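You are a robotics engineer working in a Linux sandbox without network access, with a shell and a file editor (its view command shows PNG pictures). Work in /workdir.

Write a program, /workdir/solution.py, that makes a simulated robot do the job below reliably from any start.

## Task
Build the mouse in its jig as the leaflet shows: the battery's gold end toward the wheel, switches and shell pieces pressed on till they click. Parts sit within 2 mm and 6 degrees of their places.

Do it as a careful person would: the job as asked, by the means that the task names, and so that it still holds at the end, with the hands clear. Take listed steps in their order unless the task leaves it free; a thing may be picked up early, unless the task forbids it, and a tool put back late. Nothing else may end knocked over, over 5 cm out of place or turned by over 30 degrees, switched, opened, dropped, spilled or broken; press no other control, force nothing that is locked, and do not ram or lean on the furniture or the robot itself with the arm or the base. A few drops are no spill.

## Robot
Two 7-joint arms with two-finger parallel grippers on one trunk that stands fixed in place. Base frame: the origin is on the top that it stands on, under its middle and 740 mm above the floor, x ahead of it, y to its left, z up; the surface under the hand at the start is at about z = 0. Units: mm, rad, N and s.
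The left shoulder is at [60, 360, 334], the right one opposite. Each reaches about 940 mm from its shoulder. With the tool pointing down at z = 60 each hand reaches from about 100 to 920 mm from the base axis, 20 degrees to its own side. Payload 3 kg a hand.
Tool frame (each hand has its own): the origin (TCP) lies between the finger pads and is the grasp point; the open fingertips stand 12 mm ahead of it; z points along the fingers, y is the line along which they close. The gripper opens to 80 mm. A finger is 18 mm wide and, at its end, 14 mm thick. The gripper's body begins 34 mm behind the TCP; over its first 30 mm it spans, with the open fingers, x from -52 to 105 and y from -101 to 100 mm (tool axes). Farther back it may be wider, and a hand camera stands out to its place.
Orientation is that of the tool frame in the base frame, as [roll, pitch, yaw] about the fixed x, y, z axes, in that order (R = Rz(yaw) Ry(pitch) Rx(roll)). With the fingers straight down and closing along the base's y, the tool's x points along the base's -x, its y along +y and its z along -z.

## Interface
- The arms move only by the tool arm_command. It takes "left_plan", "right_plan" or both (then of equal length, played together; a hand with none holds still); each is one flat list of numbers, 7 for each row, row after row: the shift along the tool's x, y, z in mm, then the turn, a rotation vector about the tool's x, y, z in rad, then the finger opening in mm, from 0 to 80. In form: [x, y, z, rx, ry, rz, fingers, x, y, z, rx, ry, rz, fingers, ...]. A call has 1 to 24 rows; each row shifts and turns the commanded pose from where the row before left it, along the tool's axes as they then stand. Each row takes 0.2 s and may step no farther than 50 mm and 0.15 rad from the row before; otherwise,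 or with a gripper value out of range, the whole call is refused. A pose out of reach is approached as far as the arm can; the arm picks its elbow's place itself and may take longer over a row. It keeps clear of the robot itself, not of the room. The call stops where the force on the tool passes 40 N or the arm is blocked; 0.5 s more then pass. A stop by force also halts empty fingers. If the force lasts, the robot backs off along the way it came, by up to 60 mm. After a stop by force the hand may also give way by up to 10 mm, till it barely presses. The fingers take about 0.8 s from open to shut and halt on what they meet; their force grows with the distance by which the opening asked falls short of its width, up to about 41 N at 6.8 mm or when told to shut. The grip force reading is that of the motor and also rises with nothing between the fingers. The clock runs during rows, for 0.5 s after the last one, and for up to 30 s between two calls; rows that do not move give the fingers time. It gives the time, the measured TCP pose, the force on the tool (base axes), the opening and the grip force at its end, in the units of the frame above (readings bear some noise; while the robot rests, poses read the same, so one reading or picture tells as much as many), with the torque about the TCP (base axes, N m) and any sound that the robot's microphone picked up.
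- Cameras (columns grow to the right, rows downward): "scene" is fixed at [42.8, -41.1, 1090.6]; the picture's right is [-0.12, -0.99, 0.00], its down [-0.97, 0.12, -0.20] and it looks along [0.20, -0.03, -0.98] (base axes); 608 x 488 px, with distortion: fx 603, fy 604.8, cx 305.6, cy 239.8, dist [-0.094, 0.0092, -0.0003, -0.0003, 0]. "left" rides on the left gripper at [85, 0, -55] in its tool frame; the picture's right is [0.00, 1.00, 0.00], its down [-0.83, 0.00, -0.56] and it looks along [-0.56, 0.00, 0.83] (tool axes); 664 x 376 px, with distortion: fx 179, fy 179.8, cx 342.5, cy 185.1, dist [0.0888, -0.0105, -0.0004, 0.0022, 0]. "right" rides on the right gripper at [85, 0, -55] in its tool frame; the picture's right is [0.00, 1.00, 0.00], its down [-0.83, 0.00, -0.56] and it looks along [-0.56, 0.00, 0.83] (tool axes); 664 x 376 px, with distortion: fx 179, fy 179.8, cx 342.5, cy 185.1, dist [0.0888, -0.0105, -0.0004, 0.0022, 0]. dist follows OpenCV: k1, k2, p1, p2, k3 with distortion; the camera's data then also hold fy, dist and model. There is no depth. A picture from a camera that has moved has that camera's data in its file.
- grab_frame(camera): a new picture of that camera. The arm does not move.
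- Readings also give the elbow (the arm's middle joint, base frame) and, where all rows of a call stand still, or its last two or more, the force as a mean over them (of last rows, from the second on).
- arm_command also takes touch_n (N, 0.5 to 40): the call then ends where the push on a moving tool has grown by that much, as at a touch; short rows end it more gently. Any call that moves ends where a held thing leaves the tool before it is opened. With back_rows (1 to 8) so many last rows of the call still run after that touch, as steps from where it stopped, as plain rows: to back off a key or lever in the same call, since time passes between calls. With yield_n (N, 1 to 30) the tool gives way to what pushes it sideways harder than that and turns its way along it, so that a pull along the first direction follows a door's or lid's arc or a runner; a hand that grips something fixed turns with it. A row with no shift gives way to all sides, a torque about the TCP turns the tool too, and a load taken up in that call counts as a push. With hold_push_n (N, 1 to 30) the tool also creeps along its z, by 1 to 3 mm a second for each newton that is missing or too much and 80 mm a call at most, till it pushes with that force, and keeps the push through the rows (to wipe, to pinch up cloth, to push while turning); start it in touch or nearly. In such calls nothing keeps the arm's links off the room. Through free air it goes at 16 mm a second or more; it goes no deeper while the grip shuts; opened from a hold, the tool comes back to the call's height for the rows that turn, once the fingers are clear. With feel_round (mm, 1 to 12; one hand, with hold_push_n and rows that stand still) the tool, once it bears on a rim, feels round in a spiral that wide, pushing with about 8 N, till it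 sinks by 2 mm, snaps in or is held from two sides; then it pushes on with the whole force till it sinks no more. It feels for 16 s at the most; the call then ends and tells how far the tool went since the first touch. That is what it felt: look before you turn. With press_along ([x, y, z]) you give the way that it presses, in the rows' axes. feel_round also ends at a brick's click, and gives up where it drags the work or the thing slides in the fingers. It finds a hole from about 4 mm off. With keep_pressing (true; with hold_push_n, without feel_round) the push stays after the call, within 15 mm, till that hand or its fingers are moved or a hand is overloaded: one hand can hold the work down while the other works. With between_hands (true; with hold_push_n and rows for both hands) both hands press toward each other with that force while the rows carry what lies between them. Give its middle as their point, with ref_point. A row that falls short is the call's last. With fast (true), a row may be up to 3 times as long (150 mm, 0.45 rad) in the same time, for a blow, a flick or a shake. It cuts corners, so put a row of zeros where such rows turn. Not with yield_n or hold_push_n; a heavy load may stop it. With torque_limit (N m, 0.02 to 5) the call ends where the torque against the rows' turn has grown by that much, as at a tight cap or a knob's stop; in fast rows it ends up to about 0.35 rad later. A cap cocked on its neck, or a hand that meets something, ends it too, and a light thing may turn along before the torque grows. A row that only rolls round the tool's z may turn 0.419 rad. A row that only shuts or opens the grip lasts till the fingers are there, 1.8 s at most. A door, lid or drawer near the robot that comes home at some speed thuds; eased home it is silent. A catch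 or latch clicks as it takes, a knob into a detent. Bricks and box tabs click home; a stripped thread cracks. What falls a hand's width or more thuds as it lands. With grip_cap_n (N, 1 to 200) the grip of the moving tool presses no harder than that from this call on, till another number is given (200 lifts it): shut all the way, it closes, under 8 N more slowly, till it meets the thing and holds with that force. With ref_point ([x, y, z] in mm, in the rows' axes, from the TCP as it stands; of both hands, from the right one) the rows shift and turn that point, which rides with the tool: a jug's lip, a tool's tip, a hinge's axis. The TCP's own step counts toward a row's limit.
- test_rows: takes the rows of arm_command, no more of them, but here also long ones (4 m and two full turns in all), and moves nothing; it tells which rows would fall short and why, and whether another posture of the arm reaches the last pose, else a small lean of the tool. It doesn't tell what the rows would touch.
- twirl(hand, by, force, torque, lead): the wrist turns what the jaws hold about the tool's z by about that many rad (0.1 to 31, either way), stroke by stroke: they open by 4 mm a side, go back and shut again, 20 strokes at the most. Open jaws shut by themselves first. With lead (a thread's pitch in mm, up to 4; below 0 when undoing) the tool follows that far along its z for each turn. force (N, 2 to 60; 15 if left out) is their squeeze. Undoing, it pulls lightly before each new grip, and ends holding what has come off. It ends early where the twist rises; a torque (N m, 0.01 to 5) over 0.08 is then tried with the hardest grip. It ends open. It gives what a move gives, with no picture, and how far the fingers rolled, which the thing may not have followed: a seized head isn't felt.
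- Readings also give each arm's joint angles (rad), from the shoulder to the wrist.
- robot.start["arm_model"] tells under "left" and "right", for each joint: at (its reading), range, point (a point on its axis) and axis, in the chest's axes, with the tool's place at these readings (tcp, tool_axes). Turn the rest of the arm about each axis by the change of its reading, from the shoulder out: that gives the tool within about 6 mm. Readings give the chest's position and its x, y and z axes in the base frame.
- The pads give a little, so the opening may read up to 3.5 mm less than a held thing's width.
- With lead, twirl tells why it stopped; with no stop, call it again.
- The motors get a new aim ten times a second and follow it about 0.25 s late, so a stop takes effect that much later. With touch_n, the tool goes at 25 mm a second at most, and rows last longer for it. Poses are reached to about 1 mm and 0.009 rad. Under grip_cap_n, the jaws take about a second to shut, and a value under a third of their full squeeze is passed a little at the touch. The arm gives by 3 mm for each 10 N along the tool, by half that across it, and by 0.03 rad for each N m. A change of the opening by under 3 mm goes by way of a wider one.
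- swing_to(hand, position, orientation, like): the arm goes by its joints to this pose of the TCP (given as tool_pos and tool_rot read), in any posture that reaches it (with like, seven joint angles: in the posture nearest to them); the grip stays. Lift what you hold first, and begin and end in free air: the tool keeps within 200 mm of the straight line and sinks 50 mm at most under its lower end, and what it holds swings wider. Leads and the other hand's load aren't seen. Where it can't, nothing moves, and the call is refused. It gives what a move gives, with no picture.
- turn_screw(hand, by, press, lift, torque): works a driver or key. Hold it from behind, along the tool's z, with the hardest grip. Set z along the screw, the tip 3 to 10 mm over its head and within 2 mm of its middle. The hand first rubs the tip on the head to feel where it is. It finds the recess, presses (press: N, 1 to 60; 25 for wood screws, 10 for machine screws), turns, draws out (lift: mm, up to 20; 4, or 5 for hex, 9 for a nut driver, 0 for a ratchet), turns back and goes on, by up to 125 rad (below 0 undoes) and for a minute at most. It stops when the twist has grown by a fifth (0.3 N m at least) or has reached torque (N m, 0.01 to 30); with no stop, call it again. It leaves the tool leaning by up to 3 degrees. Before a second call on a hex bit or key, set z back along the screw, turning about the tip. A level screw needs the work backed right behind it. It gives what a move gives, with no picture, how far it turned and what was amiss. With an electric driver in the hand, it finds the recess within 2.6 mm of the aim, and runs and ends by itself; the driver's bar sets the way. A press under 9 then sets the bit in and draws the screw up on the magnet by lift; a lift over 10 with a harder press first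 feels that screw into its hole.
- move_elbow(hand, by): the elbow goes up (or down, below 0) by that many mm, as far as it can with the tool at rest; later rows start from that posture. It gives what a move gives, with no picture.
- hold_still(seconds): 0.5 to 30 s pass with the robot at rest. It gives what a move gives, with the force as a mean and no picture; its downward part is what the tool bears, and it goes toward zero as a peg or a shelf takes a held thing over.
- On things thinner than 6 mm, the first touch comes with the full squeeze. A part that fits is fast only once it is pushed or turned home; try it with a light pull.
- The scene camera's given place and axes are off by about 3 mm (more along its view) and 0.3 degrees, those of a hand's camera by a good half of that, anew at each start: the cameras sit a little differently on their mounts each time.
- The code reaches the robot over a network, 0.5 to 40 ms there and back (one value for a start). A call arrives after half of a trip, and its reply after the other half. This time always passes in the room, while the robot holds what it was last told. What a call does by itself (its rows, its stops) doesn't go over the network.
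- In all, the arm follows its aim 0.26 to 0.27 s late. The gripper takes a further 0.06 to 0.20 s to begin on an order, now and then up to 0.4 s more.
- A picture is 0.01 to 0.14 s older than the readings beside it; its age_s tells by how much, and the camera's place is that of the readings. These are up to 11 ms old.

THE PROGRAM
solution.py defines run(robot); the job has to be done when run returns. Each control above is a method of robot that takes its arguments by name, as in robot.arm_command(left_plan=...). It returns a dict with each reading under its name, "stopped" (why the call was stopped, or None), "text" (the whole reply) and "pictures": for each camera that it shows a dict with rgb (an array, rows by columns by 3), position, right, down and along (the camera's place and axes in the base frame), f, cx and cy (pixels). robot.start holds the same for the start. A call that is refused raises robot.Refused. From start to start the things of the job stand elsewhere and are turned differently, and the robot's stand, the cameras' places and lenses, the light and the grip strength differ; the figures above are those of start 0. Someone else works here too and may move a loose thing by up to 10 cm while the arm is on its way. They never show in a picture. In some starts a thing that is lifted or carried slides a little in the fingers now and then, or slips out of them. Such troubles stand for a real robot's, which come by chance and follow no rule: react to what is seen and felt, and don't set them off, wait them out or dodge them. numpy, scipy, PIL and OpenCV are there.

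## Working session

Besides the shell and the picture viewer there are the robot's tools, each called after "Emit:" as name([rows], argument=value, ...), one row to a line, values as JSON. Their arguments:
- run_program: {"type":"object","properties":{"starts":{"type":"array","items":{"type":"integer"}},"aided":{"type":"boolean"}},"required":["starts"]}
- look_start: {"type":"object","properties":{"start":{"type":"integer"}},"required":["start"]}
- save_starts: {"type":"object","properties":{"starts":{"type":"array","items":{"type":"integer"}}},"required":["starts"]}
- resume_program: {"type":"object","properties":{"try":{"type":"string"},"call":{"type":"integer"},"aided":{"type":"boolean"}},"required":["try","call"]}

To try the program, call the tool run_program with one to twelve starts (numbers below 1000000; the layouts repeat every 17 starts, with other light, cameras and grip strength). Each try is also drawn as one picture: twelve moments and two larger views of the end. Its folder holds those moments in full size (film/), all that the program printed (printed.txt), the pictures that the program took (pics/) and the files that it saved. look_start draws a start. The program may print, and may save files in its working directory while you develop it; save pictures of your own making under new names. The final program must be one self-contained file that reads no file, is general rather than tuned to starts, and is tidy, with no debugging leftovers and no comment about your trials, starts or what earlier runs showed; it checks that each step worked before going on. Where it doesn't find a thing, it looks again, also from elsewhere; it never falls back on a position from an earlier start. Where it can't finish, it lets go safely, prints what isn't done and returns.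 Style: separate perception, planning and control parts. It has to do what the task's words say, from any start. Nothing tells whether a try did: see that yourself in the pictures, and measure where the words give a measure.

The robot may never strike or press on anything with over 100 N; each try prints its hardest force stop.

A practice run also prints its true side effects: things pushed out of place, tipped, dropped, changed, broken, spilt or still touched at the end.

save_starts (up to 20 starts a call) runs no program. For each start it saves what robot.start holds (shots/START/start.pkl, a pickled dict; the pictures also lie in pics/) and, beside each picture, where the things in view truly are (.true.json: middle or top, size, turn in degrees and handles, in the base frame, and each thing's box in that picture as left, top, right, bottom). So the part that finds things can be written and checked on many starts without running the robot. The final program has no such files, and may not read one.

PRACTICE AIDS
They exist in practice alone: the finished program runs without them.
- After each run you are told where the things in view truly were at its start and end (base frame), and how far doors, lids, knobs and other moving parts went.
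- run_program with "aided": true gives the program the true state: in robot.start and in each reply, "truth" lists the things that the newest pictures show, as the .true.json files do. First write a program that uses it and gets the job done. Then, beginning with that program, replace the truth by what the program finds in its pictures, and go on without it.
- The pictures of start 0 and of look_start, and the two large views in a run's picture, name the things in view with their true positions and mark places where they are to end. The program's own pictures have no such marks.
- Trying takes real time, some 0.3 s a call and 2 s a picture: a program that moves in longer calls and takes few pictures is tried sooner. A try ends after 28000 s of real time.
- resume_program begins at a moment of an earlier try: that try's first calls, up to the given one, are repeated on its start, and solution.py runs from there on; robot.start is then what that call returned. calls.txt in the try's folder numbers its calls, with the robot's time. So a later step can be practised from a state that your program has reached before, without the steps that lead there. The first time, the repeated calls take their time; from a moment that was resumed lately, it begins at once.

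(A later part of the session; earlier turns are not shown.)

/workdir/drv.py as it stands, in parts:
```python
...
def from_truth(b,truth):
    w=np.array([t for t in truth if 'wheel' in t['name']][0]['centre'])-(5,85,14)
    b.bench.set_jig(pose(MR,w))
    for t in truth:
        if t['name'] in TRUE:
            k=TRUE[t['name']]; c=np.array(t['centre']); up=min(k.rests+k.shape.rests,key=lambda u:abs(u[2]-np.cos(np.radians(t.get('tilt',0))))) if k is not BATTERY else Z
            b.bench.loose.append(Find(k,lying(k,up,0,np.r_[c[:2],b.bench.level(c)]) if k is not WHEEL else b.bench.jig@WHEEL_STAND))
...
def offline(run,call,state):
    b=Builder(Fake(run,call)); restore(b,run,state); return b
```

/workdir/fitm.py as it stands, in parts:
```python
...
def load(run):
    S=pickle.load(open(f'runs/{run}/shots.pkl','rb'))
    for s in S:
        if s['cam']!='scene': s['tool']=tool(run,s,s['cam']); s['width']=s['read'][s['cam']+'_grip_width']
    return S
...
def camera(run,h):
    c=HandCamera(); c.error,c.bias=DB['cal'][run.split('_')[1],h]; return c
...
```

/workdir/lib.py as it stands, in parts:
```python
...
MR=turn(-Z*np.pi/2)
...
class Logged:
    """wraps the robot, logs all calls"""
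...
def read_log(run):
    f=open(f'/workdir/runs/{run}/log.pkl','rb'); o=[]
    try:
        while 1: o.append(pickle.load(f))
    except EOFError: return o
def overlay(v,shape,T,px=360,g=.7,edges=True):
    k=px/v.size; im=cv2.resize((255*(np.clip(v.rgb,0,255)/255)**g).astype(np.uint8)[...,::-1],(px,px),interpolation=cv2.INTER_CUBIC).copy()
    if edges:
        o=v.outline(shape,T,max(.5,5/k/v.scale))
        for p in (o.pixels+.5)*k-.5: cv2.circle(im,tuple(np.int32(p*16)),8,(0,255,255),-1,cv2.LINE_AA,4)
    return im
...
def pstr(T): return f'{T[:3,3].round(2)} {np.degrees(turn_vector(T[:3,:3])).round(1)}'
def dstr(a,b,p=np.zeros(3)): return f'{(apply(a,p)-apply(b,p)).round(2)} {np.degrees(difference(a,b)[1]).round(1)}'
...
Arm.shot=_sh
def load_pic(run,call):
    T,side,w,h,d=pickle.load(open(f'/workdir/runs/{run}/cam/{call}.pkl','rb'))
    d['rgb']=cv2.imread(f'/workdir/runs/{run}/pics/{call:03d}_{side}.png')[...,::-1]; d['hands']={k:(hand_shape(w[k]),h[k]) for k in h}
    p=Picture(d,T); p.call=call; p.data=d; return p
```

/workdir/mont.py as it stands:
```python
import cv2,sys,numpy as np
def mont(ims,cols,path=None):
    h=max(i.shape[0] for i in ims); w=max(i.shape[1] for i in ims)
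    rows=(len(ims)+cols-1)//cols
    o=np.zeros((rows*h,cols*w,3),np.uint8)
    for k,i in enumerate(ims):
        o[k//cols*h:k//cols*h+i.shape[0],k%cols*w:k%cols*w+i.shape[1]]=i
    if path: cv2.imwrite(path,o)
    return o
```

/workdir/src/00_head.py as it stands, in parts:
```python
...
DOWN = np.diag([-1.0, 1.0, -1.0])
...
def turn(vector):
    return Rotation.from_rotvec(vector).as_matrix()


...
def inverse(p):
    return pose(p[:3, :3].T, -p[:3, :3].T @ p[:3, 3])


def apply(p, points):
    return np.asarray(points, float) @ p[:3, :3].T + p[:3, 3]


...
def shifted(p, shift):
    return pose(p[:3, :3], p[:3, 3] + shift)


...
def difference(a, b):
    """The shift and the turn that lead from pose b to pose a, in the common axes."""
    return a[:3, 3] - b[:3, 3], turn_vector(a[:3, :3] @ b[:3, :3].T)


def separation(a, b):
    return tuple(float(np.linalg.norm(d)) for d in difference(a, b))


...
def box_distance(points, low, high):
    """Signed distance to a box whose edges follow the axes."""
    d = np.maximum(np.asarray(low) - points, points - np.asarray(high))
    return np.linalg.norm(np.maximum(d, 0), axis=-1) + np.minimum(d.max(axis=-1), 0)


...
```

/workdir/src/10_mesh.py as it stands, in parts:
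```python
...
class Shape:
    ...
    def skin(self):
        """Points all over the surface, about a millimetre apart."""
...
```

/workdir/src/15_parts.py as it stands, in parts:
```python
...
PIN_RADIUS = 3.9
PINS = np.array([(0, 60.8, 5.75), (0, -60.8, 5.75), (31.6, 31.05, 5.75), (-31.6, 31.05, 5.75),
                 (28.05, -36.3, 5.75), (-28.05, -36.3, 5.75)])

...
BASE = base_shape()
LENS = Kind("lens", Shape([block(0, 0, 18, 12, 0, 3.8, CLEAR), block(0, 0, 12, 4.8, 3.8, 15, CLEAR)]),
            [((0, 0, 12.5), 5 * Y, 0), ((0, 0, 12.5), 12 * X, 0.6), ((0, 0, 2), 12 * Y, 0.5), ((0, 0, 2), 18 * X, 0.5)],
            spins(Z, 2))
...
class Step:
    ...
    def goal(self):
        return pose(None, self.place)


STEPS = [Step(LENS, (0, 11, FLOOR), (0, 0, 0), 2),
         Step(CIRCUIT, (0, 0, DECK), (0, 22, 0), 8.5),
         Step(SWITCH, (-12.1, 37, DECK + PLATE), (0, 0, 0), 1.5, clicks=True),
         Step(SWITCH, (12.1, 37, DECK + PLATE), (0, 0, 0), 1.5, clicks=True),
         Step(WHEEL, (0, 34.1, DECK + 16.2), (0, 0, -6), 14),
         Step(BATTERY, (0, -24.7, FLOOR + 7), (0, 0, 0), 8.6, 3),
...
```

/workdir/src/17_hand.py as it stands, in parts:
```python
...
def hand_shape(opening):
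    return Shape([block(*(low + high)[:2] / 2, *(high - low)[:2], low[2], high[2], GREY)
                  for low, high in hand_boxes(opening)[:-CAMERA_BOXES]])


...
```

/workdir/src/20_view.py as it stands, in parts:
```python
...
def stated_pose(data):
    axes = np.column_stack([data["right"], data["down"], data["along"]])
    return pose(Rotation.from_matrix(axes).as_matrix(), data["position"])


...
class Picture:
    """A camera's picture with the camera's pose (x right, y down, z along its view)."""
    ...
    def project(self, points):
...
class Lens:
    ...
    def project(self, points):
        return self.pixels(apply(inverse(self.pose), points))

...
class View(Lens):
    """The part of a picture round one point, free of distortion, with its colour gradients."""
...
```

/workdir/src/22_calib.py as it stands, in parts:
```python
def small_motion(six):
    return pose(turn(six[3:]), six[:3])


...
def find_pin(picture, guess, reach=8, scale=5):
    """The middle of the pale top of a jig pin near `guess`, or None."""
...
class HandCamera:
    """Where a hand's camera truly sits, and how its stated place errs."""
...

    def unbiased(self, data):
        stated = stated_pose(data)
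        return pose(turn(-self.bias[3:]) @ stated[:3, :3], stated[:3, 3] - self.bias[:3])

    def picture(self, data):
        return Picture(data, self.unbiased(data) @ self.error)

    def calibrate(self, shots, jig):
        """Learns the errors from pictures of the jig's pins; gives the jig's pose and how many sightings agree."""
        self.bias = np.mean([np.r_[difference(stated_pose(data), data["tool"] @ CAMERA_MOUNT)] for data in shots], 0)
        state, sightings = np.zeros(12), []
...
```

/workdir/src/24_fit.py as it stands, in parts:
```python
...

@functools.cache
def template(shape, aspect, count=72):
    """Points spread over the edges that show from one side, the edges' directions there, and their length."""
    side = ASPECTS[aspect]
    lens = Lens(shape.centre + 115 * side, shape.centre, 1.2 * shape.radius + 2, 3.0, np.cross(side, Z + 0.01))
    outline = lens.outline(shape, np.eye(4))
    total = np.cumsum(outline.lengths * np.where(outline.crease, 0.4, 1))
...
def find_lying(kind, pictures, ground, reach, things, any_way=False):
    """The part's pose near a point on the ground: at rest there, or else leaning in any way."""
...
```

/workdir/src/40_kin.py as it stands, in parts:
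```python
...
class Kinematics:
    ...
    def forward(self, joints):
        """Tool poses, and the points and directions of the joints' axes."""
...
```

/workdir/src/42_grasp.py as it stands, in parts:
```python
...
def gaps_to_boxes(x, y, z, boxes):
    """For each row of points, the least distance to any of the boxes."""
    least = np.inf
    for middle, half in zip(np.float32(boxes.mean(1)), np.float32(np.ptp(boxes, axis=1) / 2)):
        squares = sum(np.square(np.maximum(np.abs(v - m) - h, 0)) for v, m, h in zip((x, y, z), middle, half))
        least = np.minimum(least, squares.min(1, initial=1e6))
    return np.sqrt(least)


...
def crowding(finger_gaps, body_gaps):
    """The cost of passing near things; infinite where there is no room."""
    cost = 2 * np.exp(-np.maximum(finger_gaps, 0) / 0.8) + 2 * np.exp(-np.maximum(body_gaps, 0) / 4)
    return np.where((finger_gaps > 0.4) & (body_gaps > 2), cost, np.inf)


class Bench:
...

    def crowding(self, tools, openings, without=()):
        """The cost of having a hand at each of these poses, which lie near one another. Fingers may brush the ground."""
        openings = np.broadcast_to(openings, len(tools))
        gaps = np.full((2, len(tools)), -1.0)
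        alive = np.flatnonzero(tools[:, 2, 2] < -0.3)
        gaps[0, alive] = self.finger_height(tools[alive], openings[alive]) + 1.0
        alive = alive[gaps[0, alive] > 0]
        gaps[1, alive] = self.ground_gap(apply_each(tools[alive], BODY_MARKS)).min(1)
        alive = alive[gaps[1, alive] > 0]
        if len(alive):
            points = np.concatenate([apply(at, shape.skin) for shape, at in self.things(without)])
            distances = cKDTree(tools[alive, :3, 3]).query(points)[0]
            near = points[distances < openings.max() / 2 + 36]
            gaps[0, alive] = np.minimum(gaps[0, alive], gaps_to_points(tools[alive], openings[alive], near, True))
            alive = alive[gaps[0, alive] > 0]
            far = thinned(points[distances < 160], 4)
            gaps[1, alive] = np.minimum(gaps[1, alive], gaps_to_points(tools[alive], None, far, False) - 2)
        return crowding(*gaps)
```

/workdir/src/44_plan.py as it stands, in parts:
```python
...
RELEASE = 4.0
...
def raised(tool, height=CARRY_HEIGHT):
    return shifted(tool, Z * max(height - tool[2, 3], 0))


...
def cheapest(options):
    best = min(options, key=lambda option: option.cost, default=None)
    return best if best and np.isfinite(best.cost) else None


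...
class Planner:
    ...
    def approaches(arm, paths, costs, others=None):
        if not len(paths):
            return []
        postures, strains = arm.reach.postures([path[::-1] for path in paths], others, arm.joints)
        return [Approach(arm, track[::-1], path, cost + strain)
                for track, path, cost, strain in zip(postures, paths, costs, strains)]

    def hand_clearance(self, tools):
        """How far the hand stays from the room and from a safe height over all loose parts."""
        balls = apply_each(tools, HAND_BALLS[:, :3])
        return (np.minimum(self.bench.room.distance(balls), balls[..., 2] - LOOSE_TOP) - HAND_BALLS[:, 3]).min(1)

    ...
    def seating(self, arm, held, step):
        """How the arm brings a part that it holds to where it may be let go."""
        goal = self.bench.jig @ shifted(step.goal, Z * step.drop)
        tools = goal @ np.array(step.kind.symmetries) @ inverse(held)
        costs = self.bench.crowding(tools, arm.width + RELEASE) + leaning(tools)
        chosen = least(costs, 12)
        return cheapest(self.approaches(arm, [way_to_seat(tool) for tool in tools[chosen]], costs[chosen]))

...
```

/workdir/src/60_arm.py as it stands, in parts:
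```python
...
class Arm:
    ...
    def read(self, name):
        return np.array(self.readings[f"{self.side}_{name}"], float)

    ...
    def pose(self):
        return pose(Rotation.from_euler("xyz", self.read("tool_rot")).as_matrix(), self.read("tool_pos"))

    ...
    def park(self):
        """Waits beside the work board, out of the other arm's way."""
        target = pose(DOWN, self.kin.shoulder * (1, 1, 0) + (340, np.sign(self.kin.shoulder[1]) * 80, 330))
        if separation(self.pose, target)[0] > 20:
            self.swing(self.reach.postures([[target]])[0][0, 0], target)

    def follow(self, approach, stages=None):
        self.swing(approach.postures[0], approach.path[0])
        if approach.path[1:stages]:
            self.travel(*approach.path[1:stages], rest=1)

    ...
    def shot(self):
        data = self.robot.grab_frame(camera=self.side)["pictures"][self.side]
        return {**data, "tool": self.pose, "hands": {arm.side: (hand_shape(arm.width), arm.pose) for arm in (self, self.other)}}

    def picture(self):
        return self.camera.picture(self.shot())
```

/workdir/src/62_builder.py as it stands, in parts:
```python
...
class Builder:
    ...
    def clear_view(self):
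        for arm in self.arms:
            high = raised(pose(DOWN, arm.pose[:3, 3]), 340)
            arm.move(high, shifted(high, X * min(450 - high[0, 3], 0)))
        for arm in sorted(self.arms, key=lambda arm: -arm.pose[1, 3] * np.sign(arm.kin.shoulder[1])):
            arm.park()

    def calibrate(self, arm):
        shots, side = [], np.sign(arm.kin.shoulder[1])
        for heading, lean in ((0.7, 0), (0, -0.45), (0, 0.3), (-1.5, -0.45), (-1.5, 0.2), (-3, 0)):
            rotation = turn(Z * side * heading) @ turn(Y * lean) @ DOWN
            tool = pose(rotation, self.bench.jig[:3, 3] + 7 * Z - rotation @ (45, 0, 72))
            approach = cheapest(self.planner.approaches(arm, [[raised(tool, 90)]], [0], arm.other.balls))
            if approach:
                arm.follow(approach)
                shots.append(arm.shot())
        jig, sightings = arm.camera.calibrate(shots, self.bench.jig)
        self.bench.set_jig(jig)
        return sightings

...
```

Emit:
run_program(starts=[10], aided=true)

```text
start 10: the program crashed; ended at 78 s after 50 calls; force stops 0; side effects: ms lens is still touched; picture: runs/012_start10/film.png
truly, at the start (base frame, mm): sensor lens middle [305.0, 186.0, 20.0], turned -19.0 degrees; mouse circuit board middle [363.0, 220.0, 21.0], turned -105.0 degrees; steel weight middle [255.0, -208.0, 19.0], turned -88.0 degrees; steel weight middle [125.0, 1.0, 7.0], turned -61.0 degrees; scroll wheel middle [255.0, 50.0, 26.0], turned -90.0 degrees; mouse battery middle [404.0, -127.0, 19.0], turned 101.0 degrees; red microswitch middle [146.0, 183.0, 17.0], turned -112.0 degrees; red microswitch middle [398.0, 87.0, 17.0], turned -4.0 degrees; nose strip middle [305.0, -324.0, 16.0], turned -23.0 degrees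; orange speed key middle [346.0, -62.0, 16.0], turned -131.0 degrees; left mouse button middle [264.0, 263.0, 20.0], turned -131.0 degrees; right mouse button middle [359.0, -200.0, 20.0], turned 59.0 degrees; teal palm cover middle [410.0, -25.0, 28.0], turned -146.0 degrees; mouse leaflet middle [577.0, -55.0, 133.0], turned -89.0 degrees; brown work board middle [300.0, -35.0, 15.0], turned -90.0 degrees; grey mouse base middle [250.0, -35.0, 19.0], turned -90.0 degrees
truly, at the end (base frame, mm): sensor lens middle [282.0, -149.0, 141.0], turned -27.0 degrees; mouse circuit board middle [363.0, 220.0, 21.0], turned -105.0 degrees; steel weight middle [255.0, -208.0, 19.0], turned -88.0 degrees; steel weight middle [125.0, 1.0, 7.0], turned -61.0 degrees; scroll wheel middle [255.0, 50.0, 26.0], turned -90.0 degrees; mouse battery middle [404.0, -127.0, 19.0], turned 101.0 degrees; red microswitch middle [146.0, 183.0, 17.0], turned -112.0 degrees; red microswitch middle [398.0, 87.0, 17.0], turned -4.0 degrees; nose strip middle [305.0, -324.0, 16.0], turned -23.0 degrees; orange speed key middle [346.0, -62.0, 16.0], turned -131.0 degrees; left mouse button middle [264.0, 263.0, 20.0], turned -131.0 degrees; right mouse button middle [359.0, -200.0, 20.0], turned 59.0 degrees; teal palm cover middle [410.0, -25.0, 28.0], turned -146.0 degrees; grey mouse base middle [250.0, -35.0, 19.0], turned -90.0 degrees; brown work board middle [300.0, -35.0, 15.0], turned -90.0 degrees; mouse leaflet middle [577.0, -55.0, 133.0], turned -89.0 degrees
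33 [249.93 -34.84  12.01] [ -0.    0.  -90.2]
29 [249.89 -34.92  12.  ] [ -0.   -0.  -89.6]
29 lens
  found [ 0.08 -0.15  0.16] 0.52
  at pick [-0.63  0.14  0.35] [ 0.1  0.  -0.1] open 12.8 12.4 [-0.1  0.1  0.5]
  width 3.6 expected 4.800000000000001 [ 0.4 -1.3 -0.2] 27.3
  held 1 [ 0.37 -0.03  0.37] [-0.1  0.3 -0.2] 36 0.45 3.6
  slid 0.5232059979671797
  held 2 [ 1.05 -0.61  0.28] [ 0.   0.3 -0.1] 41 0.5 3.6
Traceback (most recent call last):
  File "solution.py", line 18, in run
    if not b.planner.seating(arm,arm.held.pose,step): arm=b.pass_on(arm,step); b.inspect(arm)
                                                          ~~~~~~~~~^^^^^^^^^^
  File "/workdir/src/62_builder.py", line 98, in pass_on
    give, take = self.planner.meeting(giver, step)
    ^^^^^^^^^^
TypeError: cannot unpack non-iterable NoneType object
```

```bash
cd /workdir && cat > t10.py <<'EOF'
from drv import *
import glob
run='012_start10'
for f in sorted(glob.glob(f'runs/{run}/cam/*.pkl'),key=lambda f:int(f.split('/')[-1][:-4])):
    T,side,w,h,d=pickle.load(open(f,'rb'))
    e=difference(stated_pose(d),d['tool']@CAMERA_MOUNT)
    print(f[-7:],side,e[0],np.degrees(e[1]), d['tool'][:3,:3].T@e[0])
print({k:v for k,v in d.items() if k!='tool'})
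b=offline(run,50,29)
for a in b.arms: print(a.side,pstr(a.camera.error),a.camera.bias[:3],np.degrees(a.camera.bias[3:]))
b=offline('011_start10',46,29)
for a in b.arms: print(a.side,pstr(a.camera.error),a.camera.bias[:3],np.degrees(a.camera.bias[3:]))
L=read_log(run)
for i,(n,kw,r,t) in enumerate(L):
    if n=='swing_to':
        h=kw['hand']; a=[a for a in b.arms if a.side==h][0]
        G=pose(Rotation.from_euler('xyz',kw['orientation']).as_matrix(),kw['position'])
        M=pose(Rotation.from_euler('xyz',r[h+'_tool_rot']).as_matrix(),r[h+'_tool_pos'])
        print(i+1,h,'meas-goal',dstr(M,G),'fk-meas',dstr(a.kin.forward(r[h+'_joint angles'])[0][0],M))
EOF
python t10.py
```

```text
m/7.pkl left [-0.66 -0.72 -0.03] [ 0.09 -0.12  0.17] [ 0.97 -0.13  0.03]
m/9.pkl left [-0.49 -0.69 -0.15] [ 0.12 -0.18  0.09] [ 0.51 -0.69 -0.07]
/11.pkl left [-0.96 -0.73 -0.02] [-0.01 -0.24  0.16] [ 0.91 -0.74  0.3 ]
/13.pkl left [-0.77 -0.7  -0.15] [-0.06 -0.06  0.17] [-0.51 -0.81  0.42]
/15.pkl left [-0.62 -0.39 -0.31] [-0.13 -0.06  0.11] [-0.4  -0.64  0.23]
/17.pkl left [-0.64 -0.53  0.04] [0.01 0.02 0.12] [-0.71  0.44 -0.04]
/20.pkl right [1.02 1.01 1.  ] [-0.06 -0.17  0.08] [-0.14  1.43 -1.  ]
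/22.pkl right [1.19 0.73 0.91] [-0.   -0.2   0.19] [-0.87  0.73 -1.22]
/24.pkl right [0.8  0.72 1.15] [ 0.16 -0.04  0.14] [-1.2  -0.74 -0.7 ]
/26.pkl right [1.13 0.92 1.04] [ 0.19 -0.11  0.08] [-0.77 -1.07 -1.21]
/28.pkl right [1.06 0.63 1.1 ] [0.05 0.03 0.06] [ 0.96 -0.77 -1.1 ]
/32.pkl right [0.88 1.04 0.95] [ 0.01 -0.13  0.07] [-0.51  1.3  -0.91]
/35.pkl right [1.24 0.6  1.19] [ 0.05 -0.05  0.24] [-0.97 -1.16 -1.01]
/43.pkl right [0.9  0.97 1.27] [ 0.05 -0.16  0.15] [-0.55  1.22 -1.25]
/48.pkl right [0.78 0.75 1.26] [-0.05 -0.1   0.11] [1.25 1.07 0.27]
/49.pkl left [-0.68 -0.58  0.06] [0.04 0.02 0.07] [-0.73  0.39 -0.33]
{'position': array([245. , -89.7, 196.8]), 'right': array([ 0.24, -0.92,  0.32]), 'down': array([-0.97, -0.23,  0.08]), 'along': array([-0.  , -0.33, -0.94]), 'f': 179.0, 'cx': 342.5, 'cy': 185.1, 'fy': 179.8, 'dist': array([ 0.09, -0.01, -0.  ,  0.  ,  0.  ]), 'model': 'radial', 'age_s': 0.033, 'call': 49, 'side': 'left', 'widths': {'left': 79.9, 'right': 3.6}}
left [0.9  0.2  1.87] [0.  0.1 0.1] [-0.69 -0.63 -0.1 ] [ 0.   -0.11  0.14]
right [-0.75  0.37 -0.39] [ 0.2  0.5 -0. ] [1.04 0.8  1.04] [ 0.07 -0.1   0.11]
left [0.7  0.04 1.9 ] [-0.   0.1  0.2] [-0.63 -0.65 -0.22] [ 0.03 -0.11  0.12]
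right [ 0.55  0.7  -0.45] [ 0.2 -0.1  0.3] [1.17 0.73 1.28] [ 0.05 -0.11  0.14]
3 left meas-goal [-0.3  0.3 -0.5] [-0.1 -0.1 -0. ] fk-meas [0.06 0.27 0.18] [ 0.1 -0.   0.1]
4 right meas-goal [ 0.2 -0.6 -0.4] [-0.1  0.2  0.1] fk-meas [0.06 0.77 0.45] [ 0.  -0.1  0.1]
6 left meas-goal [-0.02  0.11  0.1 ] [ 0.  -0.1 -0. ] fk-meas [-0.2  -0.26  0.45] [-0.1  0.  -0. ]
8 left meas-goal [-0.6  -0.2   0.19] [-0.   0.2  0. ] fk-meas [ 0.68  0.4  -0.03] [ 0.1 -0.  -0. ]
10 left meas-goal [ 0.53  0.2  -0.5 ] [ 0.2  0.2 -0.3] fk-meas [0.36 0.05 0.39] [-0.1 -0.1  0.1]
12 left meas-goal [0.45 0.28 0.49] [ 0.  -0.1  0.1] fk-meas [-0.1  -0.82  0.55] [-0.1  0.   0.1]
14 left meas-goal [ 0.07 -0.24 -0.2 ] [ 0.2 -0.  -0. ] fk-meas [0.13 0.4  0.36] [-0.1  0.   0. ]
16 left meas-goal [ 0.15 -0.25 -0.  ] [-0.1  0.2  0.1] fk-meas [-0.6  -0.37  0.48] [-0.1 -0.  -0.1]
18 left meas-goal [-0.2  0.7 -0.6] [ 0.1  0.1 -0. ] fk-meas [ 0.07 -0.23  0.64] [ 0.  -0.1  0. ]
19 right meas-goal [ 0.05 -0.27 -0.41] [ 0.  -0.   0.3] fk-meas [ 0.03 -0.24  0.04] [-0.   0.  -0.1]
21 right meas-goal [ 0.   -0.06 -0.1 ] [ 0.1  0.1 -0.3] fk-meas [ 0.11 -0.48 -0.1 ] [-0.1  0.  -0. ]
23 right meas-goal [0.22 0.16 0.49] [ 0.1  0.2 -0.1] fk-meas [-0.95 -0.18 -0.4 ] [-0.   0.1  0. ]
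25 right meas-goal [ 0.04 -0.12 -0.3 ] [-0.1 -0.1 -0. ] fk-meas [0.01 0.13 0.19] [ 0.1 -0.  -0.1]
27 right meas-goal [-0.08 -0.01 -0.41] [-0.1  0.  -0.1] fk-meas [-0.37 -0.15  0.05] [-0.  0. -0.]
29 right meas-goal [-0.1 -0.4 -0.5] [ 0.1 -0.2  0.2] fk-meas [0.04 0.42 0.14] [-0.   0.   0.1]
31 right meas-goal [ 0.23 -0.06 -0.43] [-0.1 -0.1  0. ] fk-meas [ 0.   -0.64 -0.56] [-0.1  0.1 -0.1]
33 right meas-goal [ 0.22 -0.21  0.35] [-0.1 -0.1  0.1] fk-meas [ 0.62 -0.16  0.15] [-0.  -0.  -0.1]
34 right meas-goal [-0.61  0.43 -0.37] [ 0.  -0.2 -0. ] fk-meas [-0.31 -0.27 -0.21] [-0.1  0.   0.1]
36 right meas-goal [-0.06 -0.   -0.4 ] [ 0.1 -0.  -0.1] fk-meas [ 0.15 -0.08  0.07] [-0.  0.  0.]
39 right meas-goal [-0.23  0.62  0.35] [ 0.1  0.  -0.1] fk-meas [0.18 0.63 1.01] [ 0.1 -0.   0. ]
40 right meas-goal [-0.63  0.14  0.35] [ 0.1  0.  -0.1] fk-meas [ 0.02 -0.2  -0.16] [-0.   0.  -0.1]
44 right meas-goal [-0.33 -0.19 -0.08] [ 0.1  0.2 -0.2] fk-meas [0.03 0.53 0.23] [-0.  -0.   0.1]
45 right meas-goal [-0.3  -0.29  0.15] [ 0.1  0.1 -0.2] fk-meas [-0.12 -0.07  0.1 ] [-0.   0.1  0. ]
46 left meas-goal [-0.01  0.05 -0.28] [ 0.   0.2 -0.1] fk-meas [ 0.22  0.1  -0.12] [ 0.1 -0.  -0. ]
```

```bash
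cd /workdir && ls runs/012_start10/fit && python -c "
import cv2,glob
from mont import mont
mont([cv2.imread(f) for f in sorted(glob.glob('runs/012_start10/fit/*'))]+[cv2.imread('runs/012_start10/pics/050_left.png')[:300,:600]],2,'v/a.jpg')"
```

```text
0035_001.jpg
0043_002.jpg
0049_003.jpg[ WARN:0@0.014] global loadsave.cpp:275 findDecoder imread_('runs/012_start10/pics/050_left.png'): can't open/read file: check file path/integrity
Traceback (most recent call last):
  File "<string>", line 4, in <module>
    mont([cv2.imread(f) for f in sorted(glob.glob('runs/012_start10/fit/*'))]+[cv2.imread('runs/012_start10/pics/050_left.png')[:300,:600]],2,'v/a.jpg')
                                                                               ~~~~~~~~~~~~~~~~~~~~~~~~~~~~~~~~~~~~~~~~~~~~~~~~^^^^^^^^^^^
TypeError: 'NoneType' object is not subscriptable
```

View /workdir/v/a.jpg

```text
The path /workdir/v/a.jpg does not exist. Please provide a valid path.
```

```bash
cd /workdir && cat > solution.py <<'EOF'
import sys; sys.path.insert(0,'/workdir')
from drv import *
def run(robot):
    robot=Logged(robot); b=Builder(robot); b.clear_view()
    from_truth(b,robot.grab_frame(camera='scene')['truth'])
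    for arm in b.arms:
        shots=[]; side=np.sign(arm.kin.shoulder[1])
        for heading,lean in ((0.3,-0.3),(-1.3,0),(-2.8,-0.3)):
            rotation = turn(Z * side * heading) @ turn(Y * lean) @ DOWN
            for p in ((45,0,72),(55,100,72),(55,-100,72),(95,0,72),(0,0,72),(50,0,130),(60,0,40),(20,60,90)):
                tool = pose(rotation, b.bench.jig[:3, 3] + 7 * Z - rotation @ p)
                tool=shifted(tool,Z*max(0,10-b.planner.hand_clearance(tool[None])[0]))
                if b.planner.hand_clearance(tool[None])[0]<9: continue
                approach = cheapest(b.planner.approaches(arm, [[tool]], [0], arm.other.balls))
                if approach:
                    arm.follow(approach); shots.append(arm.shot())
        jig,n=arm.camera.calibrate(shots,b.bench.jig); print(len(shots),n,pstr(jig),pstr(arm.camera.error))
        arm.park()
EOF
```

```text
(no output)
```

Emit:
run_program(starts=[10], aided=true)

```text
start 10: the program ran to its end; ended at 101 s after 97 calls; force stops 0; side effects: none; picture: runs/013_start10/film.png
truly, at the start (base frame, mm): sensor lens middle [305.0, 186.0, 20.0], turned -19.0 degrees; mouse circuit board middle [363.0, 220.0, 21.0], turned -105.0 degrees; steel weight middle [255.0, -208.0, 19.0], turned -88.0 degrees; steel weight middle [125.0, 1.0, 7.0], turned -61.0 degrees; scroll wheel middle [255.0, 50.0, 26.0], turned -90.0 degrees; mouse battery middle [404.0, -127.0, 19.0], turned 101.0 degrees; red microswitch middle [146.0, 183.0, 17.0], turned -112.0 degrees; red microswitch middle [398.0, 87.0, 17.0], turned -4.0 degrees; nose strip middle [305.0, -324.0, 16.0], turned -23.0 degrees; orange speed key middle [346.0, -62.0, 16.0], turned -131.0 degrees; left mouse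 button middle [264.0, 263.0, 20.0], turned -131.0 degrees; right mouse button middle [359.0, -200.0, 20.0], turned 59.0 degrees; teal palm cover middle [410.0, -25.0, 28.0], turned -146.0 degrees; mouse leaflet middle [577.0, -55.0, 133.0], turned -89.0 degrees; brown work board middle [300.0, -35.0, 15.0], turned -90.0 degrees; grey mouse base middle [250.0, -35.0, 19.0], turned -90.0 degrees
truly, at the end (base frame, mm): sensor lens middle [305.0, 186.0, 20.0], turned -19.0 degrees; mouse circuit board middle [363.0, 220.0, 21.0], turned -105.0 degrees; steel weight middle [255.0, -208.0, 19.0], turned -88.0 degrees; steel weight middle [125.0, 1.0, 7.0], turned -61.0 degrees; scroll wheel middle [255.0, 50.0, 26.0], turned -90.0 degrees; mouse battery middle [404.0, -127.0, 19.0], turned 101.0 degrees; red microswitch middle [146.0, 183.0, 17.0], turned -112.0 degrees; red microswitch middle [398.0, 87.0, 17.0], turned -4.0 degrees; nose strip middle [305.0, -324.0, 16.0], turned -23.0 degrees; orange speed key middle [346.0, -62.0, 16.0], turned -131.0 degrees; left mouse button middle [264.0, 263.0, 20.0], turned -131.0 degrees; right mouse button middle [359.0, -200.0, 20.0], turned 59.0 degrees; teal palm cover middle [410.0, -25.0, 28.0], turned -146.0 degrees
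24 118 [249.97 -34.79  11.99] [  0.   0. -90.] [0.74 0.17 1.77] [ 0.   0.1 -0.1]
20 97 [249.99 -34.95  11.99] [  0.  -0. -90.] [ 0.04 -0.12 -0.6 ] [-0.1  0.1  0.2]
```

```bash
cd /workdir && cat > t11.py <<'EOF'
from drv import *
import glob
run='013_start10'
D=[load_pic(run,c).data for c in sorted(int(f.split('/')[-1][:-4]) for f in glob.glob(f'runs/{run}/cam/*.pkl'))]
J=pose(MR,(250,-35,12))
for side in('left','right'):
    S=[d for d in D if d['side']==side]; C=HandCamera(); jig,n=C.calibrate(S,J)
    obs=[]
    for k,d in enumerate(S):
        p=C.picture(d)
        for i,g in enumerate(apply(jig,PINS)):
            q=find_pin(p,g,3)
            if q is not None and np.linalg.norm(q-g)<.9: obs.append((k,i,p.project(q),p.focal[0]/apply(inverse(p.pose),g)[2]))
    k,i,px,sh=map(np.array,zip(*obs))
    dd=np.array([np.r_[difference(C.unbiased(d),d['tool']@CAMERA_MOUNT)] for d in S]); print('diff sd',dd.std(0)[:3],np.degrees(dd.std(0)[3:]))
    for src in('stated','tool','mean'):
      for intr in(0,1):
        def res(x):
            o=[]
            for j,d in enumerate(S):
                A,B=C.unbiased(d),d['tool']@CAMERA_MOUNT; s,w=difference(A,B)
                T={'stated':A,'tool':B,'mean':pose(turn(w/2)@B[:3,:3],B[:3,3]+s/2)}[src]
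                p=Picture.__new__(Picture); p.pose=T@small_motion(x[:6]); p.focal=np.array([d['f'],d['fy']])+x[10]*intr; p.middle=np.array([d['cx'],d['cy']])+x[11:13]*intr; p.distortion=d['dist']+np.r_[x[13]*intr,0,0,0,0]
                o.append((p.project(apply(J@pose(turn(Z*x[9]),x[6:9]),PINS[i[k==j]]))-px[k==j])/sh[k==j,None])
            return np.r_[np.concatenate(o).ravel(),x*1e-3]
        r=least_squares(res,np.zeros(14),loss='soft_l1',f_scale=.15,x_scale='jac'); x=r.x
        e=r.fun[:-14].reshape(-1,2); m=np.array([e[k==j].mean(0) if (k==j).any() else (0,0) for j in range(len(S))])
        print(side,src,intr,len(e),'rms %.3f within %.3f'%(e.std(),(e-m[k]).std()),x[:3],np.degrees(x[3:6]),'jig',x[6:9],np.degrees(x[9]).round(2),x[10:13],x[13].round(4))
    if side=='left': print([ (j,(k==j).sum()) for j in range(len(S))])
    rng=np.random.default_rng(0)
    if len(S)==24:
      for sub in ([0,1,2,8,9,10,16,17,18],[1,2,3,4,17,18,19,20],[1,2,5,6,17,18,21,22],[1,3,10,12,13,17,19,22],[1,2,3,12,13,17,18,19]):
        c=HandCamera(); jj,n=c.calibrate([S[j] for j in sub],J); print(sub,n,dstr(jj,J),dstr(c.error,C.error),dstr(c.error,C.error,(0,39,93)),dstr(c.error,C.error,(0,-27,86)))
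EOF
python t11.py
```

```text
[ WARN:0@0.897] global loadsave.cpp:275 findDecoder imread_('/workdir/runs/013_start10/pics/007_left.png'): can't open/read file: check file path/integrity
Traceback (most recent call last):
  File "/workdir/t11.py", line 4, in <module>
    D=[load_pic(run,c).data for c in sorted(int(f.split('/')[-1][:-4]) for f in glob.glob(f'runs/{run}/cam/*.pkl'))]
       ~~~~~~~~^^^^^^^
  File "/workdir/lib.py", line 71, in load_pic
    d['rgb']=cv2.imread(f'/workdir/runs/{run}/pics/{call:03d}_{side}.png')[...,::-1]; d['hands']={k:(hand_shape(w[k]),h[k]) for k in h}
             ~~~~~~~~~~~~~~~~~~~~~~~~~~~~~~~~~~~~~~~~~~~~~~~~~~~~~~~~~~~~~^^^^^^^^^^
TypeError: 'NoneType' object is not subscriptable
```

```bash
cd /workdir && ls runs/013_start10/pics | head; ls runs/013_start10/pics | wc -l; ls runs/012_start10/pics; head -9 runs/013_start10/calls.txt
```

```text
000_left.json
000_left.png
000_right.json
000_right.png
000_scene.json
000_scene.png
006_scene.json
006_scene.png
008_left.json
008_left.png
96
000_left.json
000_left.png
000_right.json
000_right.png
000_scene.json
000_scene.png
006_scene.json
006_scene.png
008_left.json
008_left.png
011_left.json
011_left.png
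013_left.json
013_left.png
016_left.json
016_left.png
018_left.json
018_left.png
021_left.json
021_left.png
025_right.json
025_right.png
027_right.json
027_right.png
030_right.json
030_right.png
032_right.json
032_right.png
035_right.json
035_right.png
037_scene.json
037_scene.png
039_right.json
039_right.png
043_right.json
043_right.png
053_right.json
053_right.png
059_right.json
059_right.png
060_left.json
060_left.png
1 1.6 s arm_command
2 2.9 s arm_command
3 4.0 s swing_to
4 5.9 s swing_to
5 5.9 s grab_frame
6 10.0 s swing_to
7 10.0 s grab_frame
8 11.3 s swing_to
9 11.3 s grab_frame
```

```bash
cd /workdir && python - <<'EOF'
s=open('lib.py').read()
s=s.replace("def load_pic(run,call):",'''@functools.cache
def pic_files(run):
    calls=[int(l.split()[0]) for l in open(f'/workdir/runs/{run}/calls.txt') if 'grab_frame' in l]
    files=sorted((f for f in _g.glob(f'/workdir/runs/{run}/pics/*.png') if '/000_' not in f),key=lambda f:int(f.split('/')[-1].split('_')[0]))
    return dict(zip(calls[::-1],files[::-1]))
def load_pic(run,call):''').replace("f'/workdir/runs/{run}/pics/{call:03d}_{side}.png'","pic_files(run)[call]")
open('lib.py','w').write(s)
EOF
python t11.py
```

```text
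diff sd [0.15 0.19 0.13] [0.07 0.09 0.04]
left stated 0 118 rms 0.172 within 0.117 [0.86 0.01 1.9 ] [ 0.01  0.1  -0.06] jig [-0.24 -0.03 -0.27] -0.02 [0. 0. 0.] 0.0
left stated 1 118 rms 0.160 within 0.111 [0.6  0.03 1.98] [-0.04  0.1  -0.07] jig [-0.23 -0.04 -0.2 ] 0.01 [-0.16 -0.37  0.13] -0.0009
left tool 0 118 rms 0.214 within 0.125 [ 0.72 -0.4   2.06] [-0.16  0.15 -0.08] jig [-0.18 -0.04 -0.52] 0.04 [0. 0. 0.] 0.0
left tool 1 118 rms 0.198 within 0.117 [ 0.52 -0.32  1.79] [-0.26  0.16 -0.09] jig [-0.17 -0.05 -0.32] 0.07 [ 0.38 -0.25  0.31] -0.002
left mean 0 118 rms 0.149 within 0.117 [ 0.8  -0.14  1.93] [-0.07  0.12 -0.08] jig [-0.2  -0.04 -0.31] 0.02 [0. 0. 0.] 0.0
left mean 1 118 rms 0.136 within 0.110 [ 0.56 -0.11  1.84] [-0.13  0.13 -0.08] jig [-0.2  -0.05 -0.23] 0.05 [ 0.14 -0.33  0.18] -0.0012
[(0, np.int64(4)), (1, np.int64(4)), (2, np.int64(4)), (3, np.int64(3)), (4, np.int64(5)), (5, np.int64(5)), (6, np.int64(4)), (7, np.int64(6)), (8, np.int64(6)), (9, np.int64(6)), (10, np.int64(6)), (11, np.int64(3)), (12, np.int64(6)), (13, np.int64(6)), (14, np.int64(5)), (15, np.int64(6)), (16, np.int64(5)), (17, np.int64(5)), (18, np.int64(4)), (19, np.int64(3)), (20, np.int64(6)), (21, np.int64(6)), (22, np.int64(4)), (23, np.int64(6))]
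[0, 1, 2, 8, 9, 10, 16, 17, 18] 45 [-0.04  0.11  0.  ] [-0.  0. -0.] [-0.01  0.02 -0.02] [ 0. -0.  0.] [-0.02  0.02 -0.01] [ 0. -0.  0.] [-0.02  0.02 -0.02] [ 0. -0.  0.]
[1, 2, 3, 4, 17, 18, 19, 20] 34 [-0.05  0.16  0.  ] [-0. -0. -0.] [ 0.07  0.06 -0.  ] [-0. -0.  0.] [ 0.03  0.06 -0.  ] [-0. -0.  0.] [ 0.04  0.06 -0.  ] [-0. -0.  0.]
[1, 2, 5, 6, 17, 18, 21, 22] 36 [-0.07  0.18  0.  ] [0. 0. 0.] [-0.21 -0.02 -0.04] [-0.   0.1 -0. ] [-0.08  0.02 -0.06] [-0.   0.1 -0. ] [-0.09  0.02 -0.03] [-0.   0.1 -0. ]
[1, 3, 10, 12, 13, 17, 19, 22] 37 [ 0.04  0.22 -0.  ] [0. 0. 0.] [ 0.11 -0.02 -0.01] [-0. -0. -0.] [ 0.1  -0.02 -0.01] [-0. -0. -0.] [ 0.09 -0.02 -0.01] [-0. -0. -0.]
[1, 2, 3, 12, 13, 17, 18, 19] 35 [-0.01  0.21 -0.  ] [-0.  0.  0.] [0.1  0.02 0.02] [ 0. -0. -0.] [ 0.08 -0.01  0.03] [ 0. -0. -0.] [ 0.08 -0.01  0.02] [ 0. -0. -0.]
diff sd [0.2  0.16 0.18] [0.07 0.1  0.03]
right stated 0 96 rms 0.190 within 0.126 [ 0.05 -0.33 -0.44] [-0.07  0.11  0.15] jig [ 0.   -0.   -0.34] 0.05 [0. 0. 0.] 0.0
right stated 1 96 rms 0.180 within 0.122 [-0.01 -0.22 -0.83] [-0.1   0.12  0.14] jig [-0.01  0.   -0.23] 0.06 [ 0.62 -0.06  0.17] -0.0013
right tool 0 96 rms 0.184 within 0.126 [ 0.16 -0.49 -0.1 ] [-0.12  0.07  0.11] jig [-0.09 -0.02 -0.79] 0.07 [0. 0. 0.] 0.0
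right tool 1 96 rms 0.180 within 0.119 [-0.   -0.55  0.05] [-0.05  0.07  0.11] jig [-0.09 -0.02 -0.8 ] 0.09 [-0.06 -0.25 -0.29] -0.0002
right mean 0 96 rms 0.157 within 0.125 [ 0.09 -0.44 -0.28] [-0.11  0.09  0.13] jig [-0.04 -0.01 -0.56] 0.07 [0. 0. 0.] 0.0
right mean 1 96 rms 0.150 within 0.117 [-0.01 -0.42 -0.37] [-0.09  0.09  0.12] jig [-0.04 -0.01 -0.53] 0.08 [ 0.24 -0.16 -0.03] -0.0008
```

```bash
cd /workdir && cat > t10.py <<'EOF'
from drv import *
T=[]
for c in (48,49):
    p=load_pic('012_start10',c); sh,fr=p.hands['right']
    v=View(p,np.array([0,0,3.]),30,fr)
    T+=[overlay(v,sh,np.eye(4),450,.6,False),overlay(v,sh,np.eye(4),450,.6)]
mont(T,2,'v/a.jpg')
EOF
python t10.py
```

```text
(no output)
```

View /workdir/v/a.jpg

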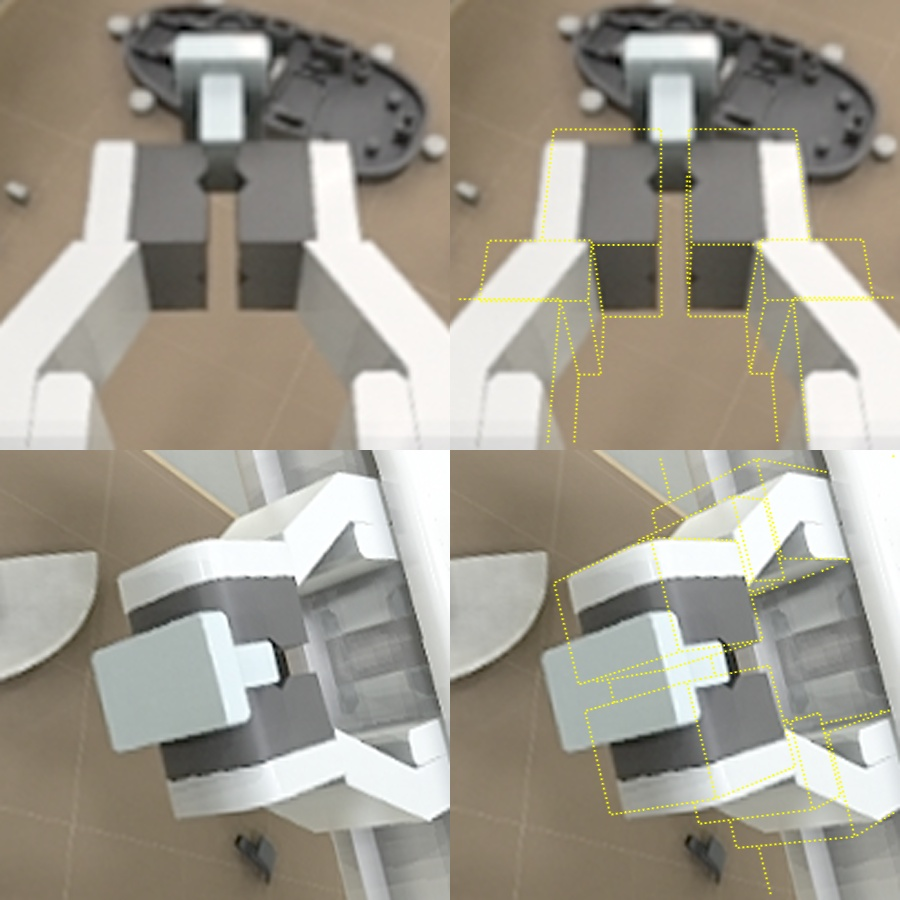

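```bash
cd /workdir && python - <<'EOF'
p='src/15_parts.py'; s=open(p).read()
s=s.replace('''PINS = np.array([(0, 60.8, 5.75), (0, -60.8, 5.75), (31.6, 31.05, 5.75), (-31.6, 31.05, 5.75),
                 (28.05, -36.3, 5.75), (-28.05, -36.3, 5.75)])''','''PINS = np.insert([(0, 60.8), (0, -60.8), (31.6, 31.05), (-31.6, 31.05), (28.05, -36.3), (-28.05, -36.3)], 2, 5.4, 1)''')
open(p,'w').write(s)
p='src/00_head.py'; s=open(p).read()
s=s.replace('''def separation(a, b):''','''def halfway(a, b):
    shift, twist = difference(a, b)
    return pose(turn(twist / 2) @ b[:3, :3], b[:3, 3] + shift / 2)


def separation(a, b):''')
open(p,'w').write(s)
p='src/22_calib.py'; s=open(p).read()
s=s.replace('''    def unbiased(self, data):
        stated = stated_pose(data)
        return pose(turn(-self.bias[3:]) @ stated[:3, :3], stated[:3, 3] - self.bias[:3])

    def picture(self, data):
        return Picture(data, self.unbiased(data) @ self.error)
''','''    def unbiased(self, data):
        """The place of the camera's mount, from both its stated place and the reading of the tool's pose."""
        stated = stated_pose(data)
        return halfway(pose(turn(-self.bias[3:]) @ stated[:3, :3], stated[:3, 3] - self.bias[:3]), data["tool"] @ CAMERA_MOUNT)

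    def picture(self, data):
        picture, side = Picture(data, self.unbiased(data) @ self.error), data["side"]
        picture.hands[side] = picture.hands[side][0], picture.pose @ inverse(self.mount)
        return picture
''')
open(p,'w').write(s)
p='src/60_arm.py'; s=open(p).read()
s=s.replace('''        return {**data, "tool": self.pose, "hands": {arm.side: (hand_shape(arm.width), arm.pose) for arm in (self, self.other)}}''','''        hands = {arm.side: (hand_shape(arm.width), arm.pose) for arm in (self, self.other)}
        return {**data, "side": self.side, "tool": self.pose, "hands": hands}''')
open(p,'w').write(s)
p='src/62_builder.py'; s=open(p).read()
i=s.index("        for heading, lean in ((0.7"); j=s.index("        jig, sightings = arm.camera.calibrate")
s=s[:i]+'''        for heading, lean, places in CALIBRATION_VIEWS:
            rotation = turn(Z * side * heading) @ turn(Y * lean) @ DOWN
            tools = np.array([raised(pose(rotation, self.bench.jig[:3, 3] - rotation @ place), 85) for place in places])
            for tool in tools[self.planner.hand_clearance(tools) > 10]:
                approach = cheapest(self.planner.approaches(arm, [[tool]], [0], arm.other.balls))
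                if approach:
                    arm.follow(approach)
                    shots.append(arm.shot())
'''+s[j:]
s='''# The hand's heading and lean, and where the jig then lies in the tool frame.
CALIBRATION_VIEWS = ((0.3, -0.3, ((55, 100, 79), (95, 0, 79), (55, -100, 79))),
                     (-1.3, 0, ((0, 0, 79), (50, 0, 137), (20, 60, 97))),
                     (-2.8, -0.3, ((55, 100, 79), (95, 0, 79), (55, -100, 79), (20, 0, 79))))


'''+s
open(p,'w').write(s)
EOF
cat > t10.py <<'EOF'
from drv import *
b=offline('012_start10',50,29); arm=b.arms[1]; step=STEPS[0]
P=[load_pic('012_start10',c) for c in (32,35)]
f=find_lying(LENS,P,np.array([305,186,12.]),8,[])
a40=offline('012_start10',41,29).arms[1]
held=inverse(a40.pose)@f.pose; print(pstr(inverse(held)))
held=shifted(held,(1.05,-.61,.28))
tools=b.bench.jig@step.goal@np.array(LENS.symmetries)@inverse(held)
print(b.bench.crowding(tools,7.6),b.bench.crowding(tools,7.6,b.bench.loose),tools[:,:3,2],arm.width)
for t in tools:
    p=apply(inverse(t)@b.bench.jig,BASE.skin); p[:,1]=abs(p[:,1])-3.8; d=box_distance(p,*FINGER_BOXES[0]); print(d.min(),BASE.skin[d.argmin()])
EOF
python t10.py
```

```text
[ 5.21 -0.17 22.35] [  -0.1 -180.    -0.1]
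[inf inf] [inf inf] [[ 0.  0. -1.]
 [-0. -0. -1.]] 3.6
0.15643150379891324 [15.4 -1.7 14.1]
0.12143373362650145 [-15.4   -7.22  14.1 ]
```

```bash
cd /workdir && python - <<'EOF'
p='src/42_grasp.py'; s=open(p).read()
s=s.replace('''    """For each row of points, the least distance to any of the boxes."""
    least = np.inf
    for middle, half in zip(np.float32(boxes.mean(1)), np.float32(np.ptp(boxes, axis=1) / 2)):''','''    """For each row of points, the least distance to any of the boxes, down to -1 inside them."""
    least = np.inf
    for middle, half in zip(np.float32(boxes.mean(1)), np.float32(np.ptp(boxes, axis=1) / 2 - 1)):''').replace("    return np.sqrt(least)\n","    return np.sqrt(least) - 1\n")
s=s.replace("def crowding(self, tools, openings, without=()):","def crowding(self, tools, openings, without=(), slack=0.0):").replace("        return crowding(*gaps)","        return crowding(gaps[0] + slack, gaps[1])")
s=s.replace('''True))
            alive = alive[gaps[0, alive] > 0]''','''True))
            alive = alive[gaps[0, alive] > -slack]''')
open(p,'w').write(s)
p='src/44_plan.py'; s=open(p).read()
s=s.replace("self.bench.crowding(tools, arm.width + RELEASE) + leaning","self.bench.crowding(tools, arm.width + RELEASE, slack=0.7) + leaning")
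open(p,'w').write(s)
EOF
cp dev_a.py solution.py
```

```text
(no output)
```

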